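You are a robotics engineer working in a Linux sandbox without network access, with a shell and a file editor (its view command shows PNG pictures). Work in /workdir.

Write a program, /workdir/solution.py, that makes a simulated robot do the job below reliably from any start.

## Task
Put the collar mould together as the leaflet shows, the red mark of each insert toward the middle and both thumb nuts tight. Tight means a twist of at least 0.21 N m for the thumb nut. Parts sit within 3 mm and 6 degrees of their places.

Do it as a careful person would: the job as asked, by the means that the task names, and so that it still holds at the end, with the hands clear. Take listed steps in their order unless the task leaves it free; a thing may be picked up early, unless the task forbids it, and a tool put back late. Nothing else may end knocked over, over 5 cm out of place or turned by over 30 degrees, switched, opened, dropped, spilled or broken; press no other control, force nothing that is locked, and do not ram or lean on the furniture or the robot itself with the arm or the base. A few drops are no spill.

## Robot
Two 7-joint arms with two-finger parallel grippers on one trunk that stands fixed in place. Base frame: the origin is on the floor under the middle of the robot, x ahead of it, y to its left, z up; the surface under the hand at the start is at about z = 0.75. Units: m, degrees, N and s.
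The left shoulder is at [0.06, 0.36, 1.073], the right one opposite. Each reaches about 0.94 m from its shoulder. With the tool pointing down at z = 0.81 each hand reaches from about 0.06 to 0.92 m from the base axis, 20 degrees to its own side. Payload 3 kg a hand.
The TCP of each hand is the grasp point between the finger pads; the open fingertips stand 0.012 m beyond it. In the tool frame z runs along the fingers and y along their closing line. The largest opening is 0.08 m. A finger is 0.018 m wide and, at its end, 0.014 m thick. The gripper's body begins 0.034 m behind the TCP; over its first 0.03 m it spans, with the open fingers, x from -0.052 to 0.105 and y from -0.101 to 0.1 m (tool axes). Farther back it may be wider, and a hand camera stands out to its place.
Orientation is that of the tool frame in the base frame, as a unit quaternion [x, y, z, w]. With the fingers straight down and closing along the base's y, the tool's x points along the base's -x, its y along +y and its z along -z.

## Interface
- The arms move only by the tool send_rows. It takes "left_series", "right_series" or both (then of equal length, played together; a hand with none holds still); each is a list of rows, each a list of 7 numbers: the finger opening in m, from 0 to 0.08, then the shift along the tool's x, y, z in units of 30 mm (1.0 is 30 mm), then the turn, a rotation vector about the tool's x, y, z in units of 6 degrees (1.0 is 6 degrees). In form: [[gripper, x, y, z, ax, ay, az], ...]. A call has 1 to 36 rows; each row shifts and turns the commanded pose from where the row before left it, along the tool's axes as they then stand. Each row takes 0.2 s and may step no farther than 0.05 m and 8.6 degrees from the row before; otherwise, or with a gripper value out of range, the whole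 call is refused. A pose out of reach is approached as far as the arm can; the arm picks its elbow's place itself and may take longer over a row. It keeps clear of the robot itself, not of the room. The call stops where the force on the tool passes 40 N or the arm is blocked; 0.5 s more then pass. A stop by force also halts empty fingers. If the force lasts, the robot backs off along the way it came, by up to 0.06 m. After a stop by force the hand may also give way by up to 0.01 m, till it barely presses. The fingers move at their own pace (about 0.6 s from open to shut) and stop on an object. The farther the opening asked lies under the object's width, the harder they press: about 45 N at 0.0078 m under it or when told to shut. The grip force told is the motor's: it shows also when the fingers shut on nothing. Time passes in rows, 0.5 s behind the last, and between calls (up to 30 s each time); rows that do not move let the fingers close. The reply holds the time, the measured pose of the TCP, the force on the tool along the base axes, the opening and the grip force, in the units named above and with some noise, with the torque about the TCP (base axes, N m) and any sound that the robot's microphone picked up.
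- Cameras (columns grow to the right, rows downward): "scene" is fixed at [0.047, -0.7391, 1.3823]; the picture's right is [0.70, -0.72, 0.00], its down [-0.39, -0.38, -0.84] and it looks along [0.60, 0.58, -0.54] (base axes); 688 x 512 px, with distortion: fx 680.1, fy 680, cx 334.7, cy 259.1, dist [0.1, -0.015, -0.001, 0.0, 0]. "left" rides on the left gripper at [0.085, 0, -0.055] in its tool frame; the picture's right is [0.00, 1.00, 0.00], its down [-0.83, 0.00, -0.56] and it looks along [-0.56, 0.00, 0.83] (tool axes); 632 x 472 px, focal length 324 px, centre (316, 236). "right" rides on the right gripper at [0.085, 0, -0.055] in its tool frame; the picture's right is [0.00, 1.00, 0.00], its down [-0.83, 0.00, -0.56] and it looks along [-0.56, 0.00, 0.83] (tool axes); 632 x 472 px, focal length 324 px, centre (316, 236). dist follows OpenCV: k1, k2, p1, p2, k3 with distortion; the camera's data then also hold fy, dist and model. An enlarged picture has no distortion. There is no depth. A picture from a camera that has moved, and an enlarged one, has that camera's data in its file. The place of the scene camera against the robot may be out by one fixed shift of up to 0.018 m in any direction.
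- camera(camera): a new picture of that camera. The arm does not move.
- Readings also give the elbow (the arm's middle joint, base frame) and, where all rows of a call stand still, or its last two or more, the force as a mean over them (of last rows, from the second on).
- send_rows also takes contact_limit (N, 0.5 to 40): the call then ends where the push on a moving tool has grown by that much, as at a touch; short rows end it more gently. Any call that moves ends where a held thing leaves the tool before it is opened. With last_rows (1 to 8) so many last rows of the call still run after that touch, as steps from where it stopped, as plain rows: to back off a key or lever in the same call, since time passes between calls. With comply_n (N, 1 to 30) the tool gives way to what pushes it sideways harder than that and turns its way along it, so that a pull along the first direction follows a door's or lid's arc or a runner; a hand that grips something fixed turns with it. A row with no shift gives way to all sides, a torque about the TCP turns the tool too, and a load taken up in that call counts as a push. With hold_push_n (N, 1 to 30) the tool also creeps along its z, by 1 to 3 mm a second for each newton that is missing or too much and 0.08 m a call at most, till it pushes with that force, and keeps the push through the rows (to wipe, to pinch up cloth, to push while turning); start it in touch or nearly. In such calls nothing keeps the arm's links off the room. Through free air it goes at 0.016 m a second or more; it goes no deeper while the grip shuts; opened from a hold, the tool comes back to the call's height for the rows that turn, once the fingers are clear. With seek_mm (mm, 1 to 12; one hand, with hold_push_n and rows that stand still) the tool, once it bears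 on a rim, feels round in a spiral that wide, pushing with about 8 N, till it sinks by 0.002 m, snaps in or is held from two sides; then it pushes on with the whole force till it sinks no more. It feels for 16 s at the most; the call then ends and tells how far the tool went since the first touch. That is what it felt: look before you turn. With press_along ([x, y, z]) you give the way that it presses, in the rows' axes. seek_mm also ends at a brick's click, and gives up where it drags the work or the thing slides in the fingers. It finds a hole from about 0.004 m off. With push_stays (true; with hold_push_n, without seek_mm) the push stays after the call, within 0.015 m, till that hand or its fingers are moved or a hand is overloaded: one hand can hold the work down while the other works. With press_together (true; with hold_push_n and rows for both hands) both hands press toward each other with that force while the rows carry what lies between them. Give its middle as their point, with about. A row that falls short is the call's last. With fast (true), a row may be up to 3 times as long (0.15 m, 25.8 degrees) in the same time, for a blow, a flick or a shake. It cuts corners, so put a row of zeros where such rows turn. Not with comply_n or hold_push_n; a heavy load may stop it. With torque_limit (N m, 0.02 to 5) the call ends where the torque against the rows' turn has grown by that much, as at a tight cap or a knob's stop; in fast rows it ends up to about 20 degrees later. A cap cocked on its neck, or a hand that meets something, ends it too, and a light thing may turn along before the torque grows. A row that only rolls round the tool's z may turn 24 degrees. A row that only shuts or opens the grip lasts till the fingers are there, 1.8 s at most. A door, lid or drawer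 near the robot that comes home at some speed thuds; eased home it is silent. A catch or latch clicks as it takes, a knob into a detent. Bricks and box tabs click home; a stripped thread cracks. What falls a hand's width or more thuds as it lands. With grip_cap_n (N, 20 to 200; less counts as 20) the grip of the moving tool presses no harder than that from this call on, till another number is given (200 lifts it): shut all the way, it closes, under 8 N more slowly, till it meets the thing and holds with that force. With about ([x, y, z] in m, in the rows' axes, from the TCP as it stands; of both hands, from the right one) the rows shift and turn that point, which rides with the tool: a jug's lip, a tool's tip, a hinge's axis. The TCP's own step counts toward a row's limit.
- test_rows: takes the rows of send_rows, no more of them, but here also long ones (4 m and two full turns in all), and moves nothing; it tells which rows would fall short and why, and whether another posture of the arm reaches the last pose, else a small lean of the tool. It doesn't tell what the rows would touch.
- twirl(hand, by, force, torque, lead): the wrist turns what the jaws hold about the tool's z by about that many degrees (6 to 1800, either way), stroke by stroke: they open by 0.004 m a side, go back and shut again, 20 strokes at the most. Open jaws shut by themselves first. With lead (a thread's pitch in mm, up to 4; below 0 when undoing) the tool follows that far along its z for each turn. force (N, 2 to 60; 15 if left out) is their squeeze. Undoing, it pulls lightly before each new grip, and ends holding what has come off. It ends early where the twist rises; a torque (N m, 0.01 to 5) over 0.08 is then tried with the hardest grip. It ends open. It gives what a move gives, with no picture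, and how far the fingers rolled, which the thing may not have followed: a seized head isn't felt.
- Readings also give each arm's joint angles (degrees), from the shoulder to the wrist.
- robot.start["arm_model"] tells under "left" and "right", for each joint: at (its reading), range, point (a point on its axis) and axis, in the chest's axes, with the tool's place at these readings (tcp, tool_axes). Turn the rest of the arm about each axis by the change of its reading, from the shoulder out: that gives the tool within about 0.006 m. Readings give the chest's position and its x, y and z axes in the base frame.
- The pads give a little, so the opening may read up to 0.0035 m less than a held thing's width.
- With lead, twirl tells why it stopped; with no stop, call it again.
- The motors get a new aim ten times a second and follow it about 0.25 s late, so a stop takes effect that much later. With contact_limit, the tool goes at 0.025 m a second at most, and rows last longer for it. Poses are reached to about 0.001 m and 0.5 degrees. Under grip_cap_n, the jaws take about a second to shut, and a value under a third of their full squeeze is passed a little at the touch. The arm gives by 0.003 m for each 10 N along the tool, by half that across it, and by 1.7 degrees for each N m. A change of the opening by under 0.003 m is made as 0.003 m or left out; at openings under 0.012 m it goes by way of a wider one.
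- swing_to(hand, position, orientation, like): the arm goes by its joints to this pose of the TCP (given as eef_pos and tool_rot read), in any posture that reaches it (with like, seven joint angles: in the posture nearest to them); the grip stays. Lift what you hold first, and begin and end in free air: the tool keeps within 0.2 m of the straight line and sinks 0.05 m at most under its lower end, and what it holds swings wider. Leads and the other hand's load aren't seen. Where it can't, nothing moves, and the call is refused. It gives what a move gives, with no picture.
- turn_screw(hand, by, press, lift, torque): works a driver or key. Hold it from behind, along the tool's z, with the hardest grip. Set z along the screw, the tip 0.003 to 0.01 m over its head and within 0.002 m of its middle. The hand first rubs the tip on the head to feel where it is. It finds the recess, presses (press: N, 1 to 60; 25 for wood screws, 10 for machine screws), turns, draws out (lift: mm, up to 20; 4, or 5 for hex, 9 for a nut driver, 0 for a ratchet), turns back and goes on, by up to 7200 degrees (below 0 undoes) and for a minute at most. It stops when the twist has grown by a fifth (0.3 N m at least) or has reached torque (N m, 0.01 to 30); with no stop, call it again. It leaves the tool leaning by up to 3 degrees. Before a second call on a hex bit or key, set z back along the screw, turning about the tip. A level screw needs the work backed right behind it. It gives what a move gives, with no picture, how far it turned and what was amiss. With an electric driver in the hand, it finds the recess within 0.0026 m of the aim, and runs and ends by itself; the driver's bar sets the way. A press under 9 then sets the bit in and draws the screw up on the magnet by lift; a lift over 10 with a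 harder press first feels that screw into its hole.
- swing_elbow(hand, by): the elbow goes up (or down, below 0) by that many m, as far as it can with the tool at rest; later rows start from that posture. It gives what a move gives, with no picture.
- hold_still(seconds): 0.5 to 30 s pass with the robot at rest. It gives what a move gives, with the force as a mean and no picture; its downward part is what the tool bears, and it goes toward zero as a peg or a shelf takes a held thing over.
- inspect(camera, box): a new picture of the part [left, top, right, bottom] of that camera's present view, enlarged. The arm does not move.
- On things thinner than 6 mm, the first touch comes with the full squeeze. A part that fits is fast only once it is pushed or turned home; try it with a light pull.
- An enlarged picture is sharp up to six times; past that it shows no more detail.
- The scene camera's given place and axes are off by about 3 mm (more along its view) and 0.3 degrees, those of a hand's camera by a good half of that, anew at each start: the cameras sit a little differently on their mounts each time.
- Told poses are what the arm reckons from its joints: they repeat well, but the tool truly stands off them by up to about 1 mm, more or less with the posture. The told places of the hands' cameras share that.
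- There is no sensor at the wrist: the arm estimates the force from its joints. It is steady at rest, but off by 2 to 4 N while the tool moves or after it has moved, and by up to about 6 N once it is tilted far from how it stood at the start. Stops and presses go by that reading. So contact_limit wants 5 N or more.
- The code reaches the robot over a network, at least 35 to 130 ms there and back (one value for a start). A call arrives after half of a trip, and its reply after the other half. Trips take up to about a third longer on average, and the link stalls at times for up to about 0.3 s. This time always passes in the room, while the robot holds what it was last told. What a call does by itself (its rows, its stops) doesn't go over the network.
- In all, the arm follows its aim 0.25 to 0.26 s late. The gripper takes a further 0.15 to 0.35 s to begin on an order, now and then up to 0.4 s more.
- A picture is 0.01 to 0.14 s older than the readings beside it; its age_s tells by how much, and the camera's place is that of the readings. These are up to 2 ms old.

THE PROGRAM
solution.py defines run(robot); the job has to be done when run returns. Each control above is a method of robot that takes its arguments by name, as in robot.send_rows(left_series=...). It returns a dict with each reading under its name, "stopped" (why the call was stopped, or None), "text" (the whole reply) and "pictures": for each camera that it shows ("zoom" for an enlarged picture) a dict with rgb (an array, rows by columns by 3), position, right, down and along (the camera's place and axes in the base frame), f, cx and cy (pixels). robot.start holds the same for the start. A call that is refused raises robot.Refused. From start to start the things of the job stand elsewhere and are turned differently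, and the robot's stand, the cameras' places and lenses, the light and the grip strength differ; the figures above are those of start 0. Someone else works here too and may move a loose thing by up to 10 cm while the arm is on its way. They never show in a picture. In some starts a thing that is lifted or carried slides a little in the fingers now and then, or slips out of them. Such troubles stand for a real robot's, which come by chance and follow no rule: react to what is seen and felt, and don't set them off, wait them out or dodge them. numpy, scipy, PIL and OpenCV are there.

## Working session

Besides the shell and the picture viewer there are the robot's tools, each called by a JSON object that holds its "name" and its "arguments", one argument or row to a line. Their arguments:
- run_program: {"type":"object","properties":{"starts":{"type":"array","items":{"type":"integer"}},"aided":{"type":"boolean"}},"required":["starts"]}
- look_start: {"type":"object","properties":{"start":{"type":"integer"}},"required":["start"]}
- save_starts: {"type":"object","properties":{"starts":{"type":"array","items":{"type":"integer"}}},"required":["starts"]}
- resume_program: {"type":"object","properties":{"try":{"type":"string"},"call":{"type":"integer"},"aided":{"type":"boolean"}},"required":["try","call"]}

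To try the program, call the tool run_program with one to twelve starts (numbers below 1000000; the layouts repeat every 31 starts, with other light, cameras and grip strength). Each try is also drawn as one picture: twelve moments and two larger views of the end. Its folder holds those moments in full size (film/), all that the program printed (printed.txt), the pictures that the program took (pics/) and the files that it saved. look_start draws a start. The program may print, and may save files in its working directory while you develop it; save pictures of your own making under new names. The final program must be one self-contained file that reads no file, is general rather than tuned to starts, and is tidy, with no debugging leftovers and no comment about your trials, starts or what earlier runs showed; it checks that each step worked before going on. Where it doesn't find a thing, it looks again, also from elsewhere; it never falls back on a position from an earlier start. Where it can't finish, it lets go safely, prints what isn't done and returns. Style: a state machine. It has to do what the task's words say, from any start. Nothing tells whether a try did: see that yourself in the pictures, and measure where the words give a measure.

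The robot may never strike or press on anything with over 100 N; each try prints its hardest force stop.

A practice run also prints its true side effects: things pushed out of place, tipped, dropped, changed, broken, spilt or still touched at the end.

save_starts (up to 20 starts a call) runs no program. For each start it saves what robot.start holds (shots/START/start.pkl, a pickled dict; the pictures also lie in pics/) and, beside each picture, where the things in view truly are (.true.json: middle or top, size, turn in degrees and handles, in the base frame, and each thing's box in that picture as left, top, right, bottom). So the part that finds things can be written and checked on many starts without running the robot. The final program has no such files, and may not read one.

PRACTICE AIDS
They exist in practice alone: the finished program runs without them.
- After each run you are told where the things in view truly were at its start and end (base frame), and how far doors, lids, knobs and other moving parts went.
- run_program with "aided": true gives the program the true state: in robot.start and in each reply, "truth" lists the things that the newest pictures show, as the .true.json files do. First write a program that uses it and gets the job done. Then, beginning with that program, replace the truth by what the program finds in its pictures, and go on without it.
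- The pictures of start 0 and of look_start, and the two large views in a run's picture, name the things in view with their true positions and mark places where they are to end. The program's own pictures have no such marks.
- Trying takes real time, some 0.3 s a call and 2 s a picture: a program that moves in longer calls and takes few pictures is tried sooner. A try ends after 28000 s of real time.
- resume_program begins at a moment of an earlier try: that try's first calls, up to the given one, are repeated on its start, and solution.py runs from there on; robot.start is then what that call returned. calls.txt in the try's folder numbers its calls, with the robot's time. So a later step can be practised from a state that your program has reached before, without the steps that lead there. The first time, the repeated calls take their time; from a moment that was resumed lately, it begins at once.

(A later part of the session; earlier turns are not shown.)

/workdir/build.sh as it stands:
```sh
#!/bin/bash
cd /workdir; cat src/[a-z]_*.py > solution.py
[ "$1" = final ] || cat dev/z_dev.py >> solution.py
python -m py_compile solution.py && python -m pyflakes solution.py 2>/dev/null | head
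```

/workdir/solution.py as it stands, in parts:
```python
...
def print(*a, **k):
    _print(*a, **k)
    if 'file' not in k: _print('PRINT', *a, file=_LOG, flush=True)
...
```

```bash
cd /workdir; cat src/j_job.py
```

```text
# ---------------------------------------------------------------- the job

STROKE = 260.0          # of the wrist, when it turns a nut
THREAD = 1.3            # pitch of the studs
NUT_DOWN = 54.0         # height of a nut's foot on the cover plate
NUT_OPENING = 37.5      # of the fingers, when they turn back around a nut
TWIST = 0.26            # N m that a nut has to bear without turning
FIRM_TWIST = 0.6        # N m with which it is tightened, unless the fingers slip before

# For each round of the survey: the shift ahead, the y of the left and of the right hand, and their yaw.
ROUNDS = ((0, 160, -160, 0), (0, 290, -340, 0), (30, 40, -430, 0), (-60, 310, -40, 0), (0, 200, -200, 60))


class Job:
    """The state machine. Each state is a method that returns the next one.

    survey -> hunt -> choose -> approach -> grasp -> carry -> aim -> lower -> release -> check -> choose
    choose -> approach -> grasp -> drag -> release -> survey, if the base has to come within reach or make room
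    choose -> approach -> shove -> survey, for a part that lies where the fingers cannot get around it
    choose -> take_nut -> run_down -> tighten -> choose, for a nut that stands on its stud
    choose -> doubt -> survey, if no part can be taken

    A carry ends on the table, without check, if the part has to change hands, be set upright or make room.
    Any trouble leads to recover and from there to a new survey; the last state is finish.
    """

    def __init__(self, robot):
        self.robot = robot
        self.hands = {side: Hand(robot, side) for side in SHOULDERS}
        self.seats = leaflet_steps()
        self.things = []            # all that stands on the table
        self.phantoms = []          # parts that a closer look or the fingers did not bear out
        self.shunned = []           # tool poses that did not work
        self.leads = []             # places at which a missing part may lie
        self.lost_at = np.zeros(3)
        self.room = self.pull = None
        self.base_settled = self.outdated = self.mishap = False
        self.hand = self.leg = self.hold = self.target = None
        self.setbacks = self.searches = self.remedies = self.turns = self.tries = 0

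    def run(self):
        state = self.survey
        while state:
            try:
                state = state()
            except Exception as trouble:
                print(f"{state.__name__}: {trouble}")
                self.setbacks += 1
                state = self.recover if self.setbacks <= 24 else self.finish

    # what is known

    @property
    def base(self):
        return of_kind(self.things, BASE)[0]

    def open_seats(self):
        return [seat for seat in self.seats if not seat.filled]

    def loose_nut(self):
        return next((seat for seat in of_kind(self.seats, NUT) if seat.filled and not seat.tight), None)

    def wanted(self, kind):
        return 1 if kind in (BASE, BLOCK, LEAFLET) else len(of_kind(self.open_seats(), kind))

    def missing(self):
        return [kind for kind in KINDS if len(of_kind(self.things, kind)) < self.wanted(kind)]

    def others(self, thing):
        return [other for other in self.things if other is not thing]

    def planner(self):
        return Planner(self.things, self.room, self.shunned)

    def mould_shape(self, without=None):
        shape = Shape().add(BASE.shape, np.eye(4))
        for seat in self.seats:
            if seat.filled and seat is not without:
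                shape.add(seat.kind.shape, seat.offset)
        return shape

    def holding(self):
        return self.hold is not None and self.hand.opening > max(self.leg.width * 0.7, self.leg.width - 12)

    # moves that several states share

    def park(self, hand):
        rest = resting_tool(hand.side)
        if np.linalg.norm(hand.pose[:3, 3] - rest[:3, 3]) > 20:
            hand.travel(rest, Relief(self.things))

    def take_turn(self, side):
        """Makes this hand the working one and takes the other out of its way."""
        for hand in self.hands.values():
            if hand.side != side:
                self.hand = hand
                self.park(hand)
        self.hand = self.hands[side]

    def hover(self, point, again=False):
        """Brings a hand camera above a point or, if again, to another side of it. Tells whether one gets there."""
        stands = list(itertools.product(range(0, 360, 30), (0, 15, -15, 30)))
        tools = np.array([tool_at(point + UP * 85 - (10 + 1.5 * pitch) * heading(yaw), yaw, pitch)
                          for yaw, pitch in stands])
        yaws, pitches = np.transpose(stands)
        turns = np.abs(wrap(yaws - yaw_of(self.hand.pose))) - 75 if again else wrap(yaws - 50 * self.searches) / 3
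        relief, around = Relief(self.things), among(Shape(), at(*point), self.things)
        floor = lifted(ring(12, sides=8), min(0, relief.height(point, 0) + 6 - point[2]))
        hidden = np.array([around.hides(floor, apply(tool, CAMERA) - point, 0).mean() for tool in tools])
        fees = np.abs(turns) / 25 + np.abs(pitches) / 16 + 8 * hidden
        costs = {side: self.planner().standing(side, tools, fees, 60, relief)
                 + (3 if again else 0.5) * (hand is not self.hand) for side, hand in self.hands.items()}
        options = sorted((cost, side, index) for side in costs for index, cost in enumerate(costs[side])
                         if np.isfinite(cost))
        for _, side, index in options[:5]:
            self.take_turn(side)
            self.hand.grip = 60.0
            if self.hand.reaches(self.hand.route(self.hand.pose, tools[index], relief)):
                self.hand.travel(tools[index], relief)
                return True
        return False

    def reconsider(self, thing):
        """Forgets how a part lies, and returns the state that looks for it at that place."""
        self.things.remove(thing)
        self.leads, self.lost_at, self.outdated = [(thing.kind, thing.middle, None)], thing.middle, True
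        return self.hunt

    def let_go(self):
        """Sets down what the working hand still holds, opens it and lifts it clear."""
        hand = self.hand
        if self.holding() and self.leg.thing.kind is not BASE:
            hand.send(hand.rows([at(z=8 - hand.pose[2, 3]) @ hand.pose], 5), contact_limit=8)
        self.hold = None
        if hand and hand.grip == 0:
            hand.set_grip(min(hand.opening + 14, 80))
            hand.lift(45)

    # looks that several states share

    def overview(self, hand, tool, views):
        """Adds a picture from high above to this hand's views. The first ones also tell how its camera sits."""
        while np.isinf(strain(hand.side, tool)) and tool[0, 3] > 450:
            tool = at(-15) @ tool
        hand.grip = 80.0
        hand.travel(tool, Relief(self.things))
        views.append(hand.look())
        if self.room is None:
            start = Hand(self.robot, hand.side)
            hand.mount = find_mount([View(self.robot.start["pictures"][hand.side], start.pose, start.opening), *views])
            for view in views if hand.mount is not None else ():
                view.remount(hand.mount)

    def sight_mould(self, view, hiding=()):
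        """Notes where the base is and returns its pose as this hand sees it."""
        base = self.base
        pose, share = locate([view], base, [*of_kind(self.things, BLOCK), *hiding])
        if share < BASE.doubt + 0.1:
            raise Trouble("the mould base is not where it was")
        base.pose = at(*pose[:2, 3], 0, yaw_of(pose))
        return pose

    def sight_part(self, thing):
        """Notes how a loose part lies and returns its pose as this hand sees it; None if it lies otherwise."""
        kind = thing.kind
        radius = 45 if thing.toppled else min(kind.width + 16, 60)
        views = self.hand.look_closely(thing.middle + UP * kind.top / 5, radius)
        pose, share = locate(views, thing, self.others(thing))
        if share < (0.36 if thing.sure else 0.66):
            return None
        if kind is INSERT and not thing.toppled:
            pose, plain = toward_mark(views, pose)
            if plain < 0.1:
                self.shunned.append((self.hand.side, self.leg.grasp))
                raise Trouble("the red mark of the insert cannot be made out")
        thing.pose = settled(kind, pose)
        return pose

    def examine(self, seat):
        """Notes whether a seat is filled or a part stands askew on it. Returns that part's pose, if there is one."""
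        kind, seat.filled = seat.kind, False
        self.base.shape = self.mould_shape()
        expected = Thing(kind, self.base.pose @ seat.offset, kind.shape)
        views = self.hand.look_closely(expected.place + UP * kind.top, min(kind.width, 44) / 2 + 18)
        mould = self.sight_mould(views[0], [expected])
        lowest = at(*seat.offset[:2, 3], NUT_DOWN) if kind is NUT else seat.offset
        shape = among(kind.shape, mould @ lowest, [Thing(BASE, mould, self.base.shape)])
        raised = shifted_best(views[-1:], shape, [mould @ lowest], np.arange(0, 14, 0.5)[:, None] * UP)
        leeway = (1, 1, 3, 2, 2, 3 if kind.period else 0)
        fits = [fit(views, shape, pose, leeway, 3) for pose in (mould @ seat.offset, raised)]
        pose, share = fits[int(fits[1][1] > fits[0][1] + 0.04)]
        if share < 0.52:
            return None
        pose = toward_mark(views, pose)[0] if kind is INSERT else pose
        miss = inverse(mould @ lowest) @ pose
        shifted = span(miss[:3, 3], UP) > 2.5 or miss[2, 3] > (12 if kind is NUT else 2.5)
        if shifted or max(tilt_of(miss), abs(yaw_of(miss))) > 5:
            self.things.append(Thing(kind, self.base.pose @ lowest @ miss, kind.shape))
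            return pose
        seat.filled, seat.offset = True, at(z=max(0, miss[2, 3]) * (kind is NUT)) @ lowest
        self.base.shape = self.mould_shape()
        return pose

    # states that look for things

    def survey(self):
        """Looks at the whole table, from more and more places until all that is needed is found."""
        views, earlier = {side: [] for side in self.hands}, self.things
        x = 500 if self.room is None else min(self.room[0, 0] + 100, 680)
        if self.hand:
            self.park(self.hand)
        for number, (ahead, *sideways, yaw) in enumerate(ROUNDS):
            for (side, hand), y in zip(self.hands.items(), sideways):
                pitch = -8 if earlier or number else -20
                self.overview(hand, tool_at([max(x + ahead, 430), y, 325], -yaw * np.sign(y), pitch), views[side])
            search = Search(sum(views.values(), []))
            for kind in KINDS if number else KINDS[:1]:
                shape = self.mould_shape() if kind is BASE else kind.shape
                poses = [thing.pose for thing in of_kind(earlier, kind) if not thing.toppled]
                if kind is CORE_PIN and not unmoved(BLOCK, earlier, search.things):
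                    poses += free_holes(search.things)
                search.find(kind, self.wanted(kind), shape, poses, self.phantoms, wary=bool(earlier))
                if kind is BASE and search.things:
                    search.keep_to_table()
            if not of_kind(search.things, BASE):
                x = 500 + 70 * number
                continue
            x = min(search.things[0].place[0] - 40, 720)
            if number:
                unseen = [kind for kind in (BLOCK, LEAFLET) if not of_kind(search.things, kind)]
                self.things = search.things + [thing for thing in earlier if thing.kind in unseen]
                if not self.missing() or (earlier and number > 1 and not self.searches):
                    break
        if not of_kind(search.things, BASE):
            print("the mould base is not to be found")
            return self.finish
        if self.room is None:
            points = np.vstack([apply(thing.pose, rim_of(thing.kind)) for thing in self.things
                                if thing.kind is not LEAFLET])
            self.room = np.array([points.min(0), points.max(0)])[:, :2]
        due = [seat for seat in self.open_seats() if seat.kind is self.open_seats()[0].kind]
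        self.leads = [(seat.kind, apply(self.base.pose @ seat.offset, seat.kind.middle), seat)
                      for seat in due if self.mishap or seat.kind in self.missing()]
        for kind in (kind for kind in self.missing() if kind.hold):
            self.leads += self.leads_for(kind, search, earlier)[:None if of_kind(due, kind) else 4]
        self.pull, self.base_settled, self.outdated, self.mishap = None, self.remedies > 0, False, False
        return self.hunt

    def leads_for(self, kind, search, earlier):
        """Where to look for a missing part, the likeliest first: where it lay, shows or fell, and around the mould."""
        fall = np.array([*self.lost_at[:2], Relief(self.things).height(self.lost_at, 0).clip(0, 42) + 6])
        found = leads(search, self.things, kind) + [(0.25, fall)] * bool(self.lost_at.any())
        found += [(1, thing.middle) for thing in of_kind(earlier, kind) if thing.toppled]
        found += [(0.25, apply(pose, kind.middle)) for pose in free_holes(self.things) if kind is CORE_PIN]
        found += [(0.15, apply(self.base.pose, (x, y, 25 if y else 40)))
                  for x in range(-110, 111, 55) for y in (-55, 0, 55)]
        points = []
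        for _, point in sorted(found, key=lambda lead: -lead[0] - 0.25 * np.exp(-span(lead[1], fall) / 100)):
            points += [point] * all(span(point, other) > 10 for other in points)
        return [(kind, point, None) for point in points]

    def hunt(self):
        """Looks closely, from two sides, at the next of the likely places for a missing part."""
        self.leads = [(kind, point, seat) for kind, point, seat in self.leads if seat or kind in self.missing()]
        if not self.leads:
            return self.survey if self.outdated else self.choose
        kind, point, seat = self.leads.pop(0)
        if not self.hover(point):
            return self.hunt
        if seat:
            self.examine(seat)
            return self.hunt
        views = self.hand.look_closely(point, 55)
        views += (self.hand.look_closely(point, 55) if self.hover(point, again=True) else views)[::-1]
        pose = locate_part(views, kind, point, self.things)
        if pose is not None:
            thing = Thing(kind, settled(kind, pose), kind.shape, sure=True)
            if sum(span(thing.middle, phantom.middle) < 8 for phantom in of_kind(self.phantoms, kind)) < 2:
                self.things.append(thing)
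                self.outdated = False
        return self.hunt

    def choose(self):
        """Settles on the next carry, in the leaflet's order."""
        self.turns += 1
        seats, planner = self.open_seats(), self.planner()
        if self.turns > 120:
            return self.finish
        if self.loose_nut():
            return self.take_nut
        if not seats:
            return self.finish
        if not self.base_settled and all(seat.kind is INSERT for seat in self.seats if seat.filled):
            self.pull, self.base_settled = planner.best_pull(seats), True
        legs = planner.toward_pull(self.pull, seats) if self.pull else []
        if not legs:
            self.pull, legs = None, planner.toward_seat(seats[0])
        if not legs and self.remedies < 8:
            self.pull, legs = planner.making_room(seats)
            self.remedies += bool(legs)
        if not legs:
            return self.doubt
        leg = self.leg = legs[0]
        leg.thing.pose, self.tries = leg.start, 0
        self.take_turn(leg.side)
        way, relief = [self.hand.pose], Relief(self.things)
        for end in leg.grasp, leg.goal @ inverse(leg.start) @ leg.grasp:
            way += self.hand.route(way[-1], at(z=50) @ end, relief) + [end]
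            if not self.hand.reaches(way[1:]):
                self.shunned.append((leg.side, end))
                return self.choose
        return self.approach

    def doubt(self):
        """With no part to take, mistrusts those that were only seen from afar or, if there are none, starts afresh."""
        kind = self.open_seats()[0].kind
        print(f"no {kind.name} is found where a hand can take it")
        unsure = [thing for thing in of_kind(self.things, kind) if not thing.sure]
        self.phantoms += unsure
        if not unsure:
            self.searches, self.phantoms, self.shunned = self.searches + 1, [], []
        return self.survey if self.searches <= 4 else self.finish

    # states that move a part

    def approach(self):
        """Brings the open hand above the thing and looks where exactly it is."""
        hand, leg, thing = self.hand, self.leg, self.leg.thing
        hand.grip = opening_for(thing.kind, leg.width)
        hand.travel(at(z=45 + 60 * max(0, -leg.grasp[2, 0])) @ leg.grasp, Relief(self.things))
        before = thing.middle
        pose = self.sight_mould(hand.look()) if thing.kind is BASE else self.sight_part(thing)
        if pose is None:
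            print(f"the {thing.kind.name} is not where it was")
            self.phantoms.append(thing)
            return self.reconsider(thing)
        change = thing.pose @ inverse(leg.start)
        if np.linalg.norm(thing.middle - before) > 8 or np.linalg.norm(turn_vector(change[:3, :3])) > 10:
            return self.choose
        leg.grasp = at(z=apply(pose, thing.kind.middle)[2] - thing.middle[2]) @ change @ leg.grasp
        self.hold = None
        return self.grasp if leg.width else self.shove

    def shove(self):
        """Draws a part that the fingers cannot get around into the open, under their shut tips."""
        hand, leg = self.hand, self.leg
        hand.grip = 0.0
        hand.move(at(z=20) @ leg.grasp, step=10)
        if hand.send(hand.rows([at(z=-8) @ leg.grasp], 5), contact_limit=8):
            end = leg.goal @ inverse(leg.start) @ hand.pose
            hand.send([hand.row()] * 4 + hand.rows([end], 3), hold_push_n=16, press_along=list(-hand.pose[2, :3]))
        hand.lift(45)
        self.lost_at = leg.goal[:3, 3]
        return self.survey

    def grasp(self):
        """Goes down around the thing and shuts the fingers."""
        hand, leg, thing = self.hand, self.leg, self.leg.thing
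        kind, tool = thing.kind, leg.grasp
        above = min(kind.width + 8, 40) if thing.toppled else max(kind.top + 18 - kind.hold, 14)
        hand.move(at(z=hand.pose[2, 3] - tool[2, 3]) @ tool, at(z=above) @ tool, step=20)
        hand.send(hand.rows([tool], 5), contact_limit=9)
        if np.linalg.norm(hand.pose[:3, 3] - tool[:3, 3]) > 3.5:
            self.shunned.append((hand.side, tool))
            raise Trouble(f"the fingers do not get around the {kind.name}")
        hand.set_grip(0.0)
        self.hold = inverse(tool) @ thing.pose
        slack = 1 if kind in PINS else 8 if kind is INSERT or thing.toppled else 2.5
        if not self.holding() or hand.opening > leg.width + slack:
            self.hold = None
            self.phantoms += [thing] * (kind is not BASE)
            self.shunned.append((hand.side, tool))
            raise Trouble(f"the fingers did not take the {kind.name}")
        return self.drag if kind is BASE else self.carry

    def drag(self):
        """Pulls the base over the table."""
        hand = self.hand
        way = [pose @ inverse(self.pull.way[0]) @ hand.pose for pose in self.pull.way[1:]]
        if not hand.send(hand.rows(way, 8, 2.5)):
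            hand.ease(way[-1])
        return self.release

    def carry(self):
        """Takes the part to a point above its goal from which the camera sees that goal."""
        leg, kind = self.leg, self.leg.thing.kind
        tool = leg.goal @ inverse(self.hold)
        if kind is PLATE and leg.seat:
            tool = at(*-65 * tool[:3, 1] * np.sign(tool[:3, 1] @ (tool[:3, 3] - SHOULDERS[leg.side]))) @ tool
        load = apply(self.hold, np.vstack([rim_of(kind), rim_of(kind) / 3]))
        self.hand.travel(at(z=100 * max(0, -tool[2, 0])) @ tool, Relief(self.others(leg.thing)), load)
        self.target = leg.goal
        return self.aim if tilt_of(leg.goal) < 25 else self.lower

    def aim(self):
        """Measures how the part sits in the fingers and where its place is."""
        hand, leg, kind, seat = self.hand, self.leg, self.leg.thing.kind, self.leg.seat
        held = hand.pose @ self.hold
        low, top = seat.entry if seat else held[2, 3], apply(held, UP * kind.top)
        radius = 0.4 * (top[2] - low) + min(kind.width, 44) / 2 + 8
        views = hand.look_closely((top + [*leg.goal[:2, 3], low]) / 2, radius)
        if not self.holding():
            raise Trouble(f"the {kind.name} has slipped from the fingers")
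        hold = locate_held(views, kind, self.hold)
        if hold is not None:
            self.hold = hold
        if not seat:
            return self.lower
        if hold is None:
            raise Trouble(f"the {kind.name} cannot be made out in the fingers")
        held, before = Thing(kind, hand.pose @ hold, kind.shape), self.base.pose
        inside = inverse(before) @ leg.goal
        mould = self.sight_mould(views[0], [held])
        if kind is PLATE and span(mould[:3, 3], before[:3, 3]) < 2.5:
            mould = at(*(mould + before)[:3, 3] / 2, yaw_of(mould + before))
        if seat.host:
            pose = mould @ seat.host.offset
            shape = among(seat.host.kind.shape, pose, [held, Thing(BASE, mould, self.mould_shape(seat.host))])
            mould = fit(views, shape, pose, (1, 1, 0.2, 0, 0, 0.3), 1.5)[0] @ inverse(seat.host.offset)
        leg.goal = self.base.pose @ inside
        self.target = at(*(mould @ inside)[:3, 3], yaw_of(mould @ inside))
        return self.lower

    def lower(self):
        """Lets the part down until it rests, feeling for the hole if it stops above it."""
        hand, leg, kind = self.hand, self.leg, self.leg.thing.kind
        aside = 1.2 * heading(137 * self.tries) * (self.tries > 1)
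        tool = at(*aside) @ self.target @ inverse(self.hold)
        rim = leg.seat.entry if leg.seat else Relief(self.others(leg.thing)).height(leg.goal[:3, 3], 0)
        entry = max(0, rim - leg.goal[2, 3])

        def height():
            return hand.pose[2, 3] - tool[2, 3]

        if span(hand.pose[:3, 3], tool[:3, 3]) > 15:
            hand.move(at(z=max(0, entry + 15 - height())) @ hand.pose, at(z=entry + 15) @ tool, step=20)
        hand.move(at(z=entry + 10) @ tool, step=15)
        hand.move(at(z=entry + 4) @ tool, step=12)
        entered = True
        if kind is PLATE and leg.seat:
            hand.send(hand.rows([at(z=entry - 6) @ tool], 3), contact_limit=7)
            hold = locate_held([hand.look()], kind, self.hold)
            entered = height() < entry - 3 and hold is not None and tilt_of(inverse(hold) @ self.hold) < 1.5
        if entered:
            hand.send(hand.rows([at(z=-4) @ tool], 4), contact_limit=8)
        for attempt in range(4 if entered and entry > 2 else 0):
            before, feeling = height(), {"seek_mm": 1.5 if kind is PLATE else 3} if attempt else {}
            if before < 2.2 or not self.holding():
                break
            hand.send([hand.row()] * 7, hold_push_n=10, press_along=list(-hand.pose[2, :3]), **feeling)
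            if feeling and height() > before - 1:
                break
        if not self.holding():
            raise Trouble(f"the {kind.name} has slipped from the fingers")
        if height() < (2.2 if entry > 2 else 8):
            return self.release
        self.tries += 1
        if self.tries > (7 if leg.seat else 2):
            raise Trouble(f"the {kind.name} does not go down")
        hand.lift(entry + 20 - height(), 8)
        return self.carry

    def release(self):
        """Opens the fingers and lifts them clear."""
        hand, leg = self.hand, self.leg
        hand.set_grip(opening_for(leg.thing.kind, leg.width))
        self.hold, self.lost_at, leg.thing.pose = None, leg.goal[:3, 3], leg.goal
        hand.lift(45 + 60 * max(0, -hand.pose[2, 0]))
        if leg.seat:
            return self.check
        if leg.back or leg.thing.kind is BASE:
            return self.survey
        return self.reconsider(leg.thing) if tilt_of(leg.start) > 25 else self.choose

    def check(self):
        """Looks whether the part sits in its place."""
        seat = self.leg.seat
        self.things.remove(self.leg.thing)
        if self.examine(seat) is None:
            raise Trouble(f"the {seat.kind.name} does not show in its place")
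        print(f"the {seat.kind.name} is", "in its place" if seat.filled else "askew")
        self.phantoms, self.searches, self.remedies = [], 0, 0
        return self.choose

    # states that screw a nut down

    def stroke(self, angle, step, **options):
        """Takes a new grip on the nut and turns it on. Tells how far the wrist turned, and if the twist stopped it."""
        hand, yaw = self.hand, self.hand.wound(self.target)
        if abs(hand.wound(hand.pose) - yaw) > 1.5:
            hand.grip = NUT_OPENING
            rows = [hand.row()] + hand.roll(hand.wound(hand.pose) - yaw)
            hand.grip = 0.0
            hand.send(rows + [hand.row()])
        if abs(hand.opening - NUT.width) > 3:
            raise Trouble("the fingers do not hold the nut")
        sink = np.clip(hand.pose[2, 3] - self.target[2, 3], 0, THREAD * angle / 360)
        stopped = hand.send([hand.row((0, 0, sink))] + hand.roll(angle, step), **options)
        if stopped and "torque" not in stopped:
            raise Trouble(f"the nut cannot be turned: {stopped}")
        return yaw - hand.wound(hand.pose), bool(stopped)

    def take_nut(self):
        """Takes hold of the nut that stands on its stud, with the wrist wound back for a full stroke."""
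        seat = self.loose_nut()
        place = self.lost_at = (self.base.pose @ seat.offset)[:3, 3]
        costs = {side: min(strain(side, tool_at(place, wrist_middle(side, place))), span(place, SHOULDERS[side]))
                 + 0.3 * (side != self.hand.side) for side in self.hands}
        self.take_turn(min(costs, key=costs.get))
        hand, yaw = self.hand, wrist_middle(self.hand.side, place) + STROKE / 2
        hand.grip = NUT_OPENING + 5
        hand.travel(tool_at(place + UP * (NUT.hold + 40), yaw), Relief(self.things))
        pose = self.examine(seat)
        if not seat.filled:
            raise Trouble("the nut is not on its stud")
        tool = tool_at(pose[:3, 3] + UP * NUT.hold, yaw)
        hand.move(at(z=16) @ tool, step=15)
        hand.move(tool, step=5, contact_limit=9)
        hand.set_grip(0.0)
        self.target = at(z=NUT_DOWN - 1 - seat.offset[2, 3]) @ tool
        return self.run_down if seat.offset[2, 3] > NUT_DOWN + 1.5 else self.tighten

    def run_down(self):
        """Spins the nut down its stud, stroke by stroke, until it meets the plate."""
        left = (self.loose_nut().offset[2, 3] - NUT_DOWN) / THREAD * 360 + 450
        left -= self.stroke(STROKE, BRISK, torque_limit=0.35, hold_push_n=4)[0]
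        for _ in range(14):
            angle, stopped = self.stroke(STROKE, BRISK, torque_limit=0.35)
            left -= angle
            if left < (700 if stopped else 0) or angle < 60:
                break
        return self.tighten

    def tighten(self):
        """Turns the nut slowly until it has twice withstood the twist, then firmly, and looks whether it is down."""
        hand, seat, borne = self.hand, self.loose_nut(), 0
        for _ in range(14):
            angle, stopped = self.stroke(100, 6, torque_limit=TWIST)
            borne += stopped and angle < 35
            if borne == 2:
                break
        self.stroke(STROKE, BRISK, torque_limit=0.45)       # slipping fingers drive the nut better in a brisk stroke
        self.stroke(90, 5, torque_limit=FIRM_TWIST)
        hand.set_grip(NUT_OPENING + 5)
        hand.lift(45)
        seat.offset = at(*seat.offset[:2, 3], NUT_DOWN)
        self.examine(seat)
        if not seat.filled or seat.offset[2, 3] > NUT_DOWN + 2 or borne < 2:
            raise Trouble("the nut is not tight")
        seat.tight = True
        print("the thumb nut is tight")
        return self.choose

    # states for when things go wrong, and the last one

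    def recover(self):
        """Puts back what the hand holds, or else frees it, so that the table can be looked at anew."""
        leg, self.mishap = self.leg, True
        if self.hold is not None:
            self.hand.pause(1)
            self.lost_at = self.hand.pose[:3, 3]
            if not self.holding() and leg.thing.kind is not BASE:
                self.things = self.others(leg.thing)
        if self.holding() and leg.thing.kind is not BASE and not leg.back:
            self.shunned.append((leg.side, leg.goal @ inverse(self.hold)))
            self.leg, self.tries = replace(leg, goal=leg.thing.pose, seat=None, back=True), 0
            return self.carry
        self.let_go()
        return self.survey

    def finish(self):
        """Takes the hands out of the way and tells what is not done."""
        for step in (self.let_go, *(partial(self.park, hand) for hand in self.hands.values())):
            try:
                step()
            except (Trouble, self.robot.Refused) as trouble:
                print(f"finish: {trouble}")
        left = [f"placing a {seat.kind.name}" for seat in self.open_seats()]
        left += ["tightening a thumb nut" for seat in of_kind(self.seats, NUT) if not seat.tight]
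        print("not done: " + ", ".join(left) if left else "the mould is together and both nuts are tight")
        return None


def run(robot):
    Job(robot).run()
```

```bash
cd /workdir; cp -r src src_bak9; awk 'length>120' src/*.py; ./build.sh final; python -c "import solution; print('ok')"; wc solution.py; grep -n -i "truth\|pickle\|open(\|DBG\|imwrite\|start [0-9]\|trial" solution.py; python -m pyflakes solution.py 2>&1 | head; cp solution.py final_v1.py
```

```text
ok
  2193  14091 114801 solution.py
python3.13: No module named pyflakes
```

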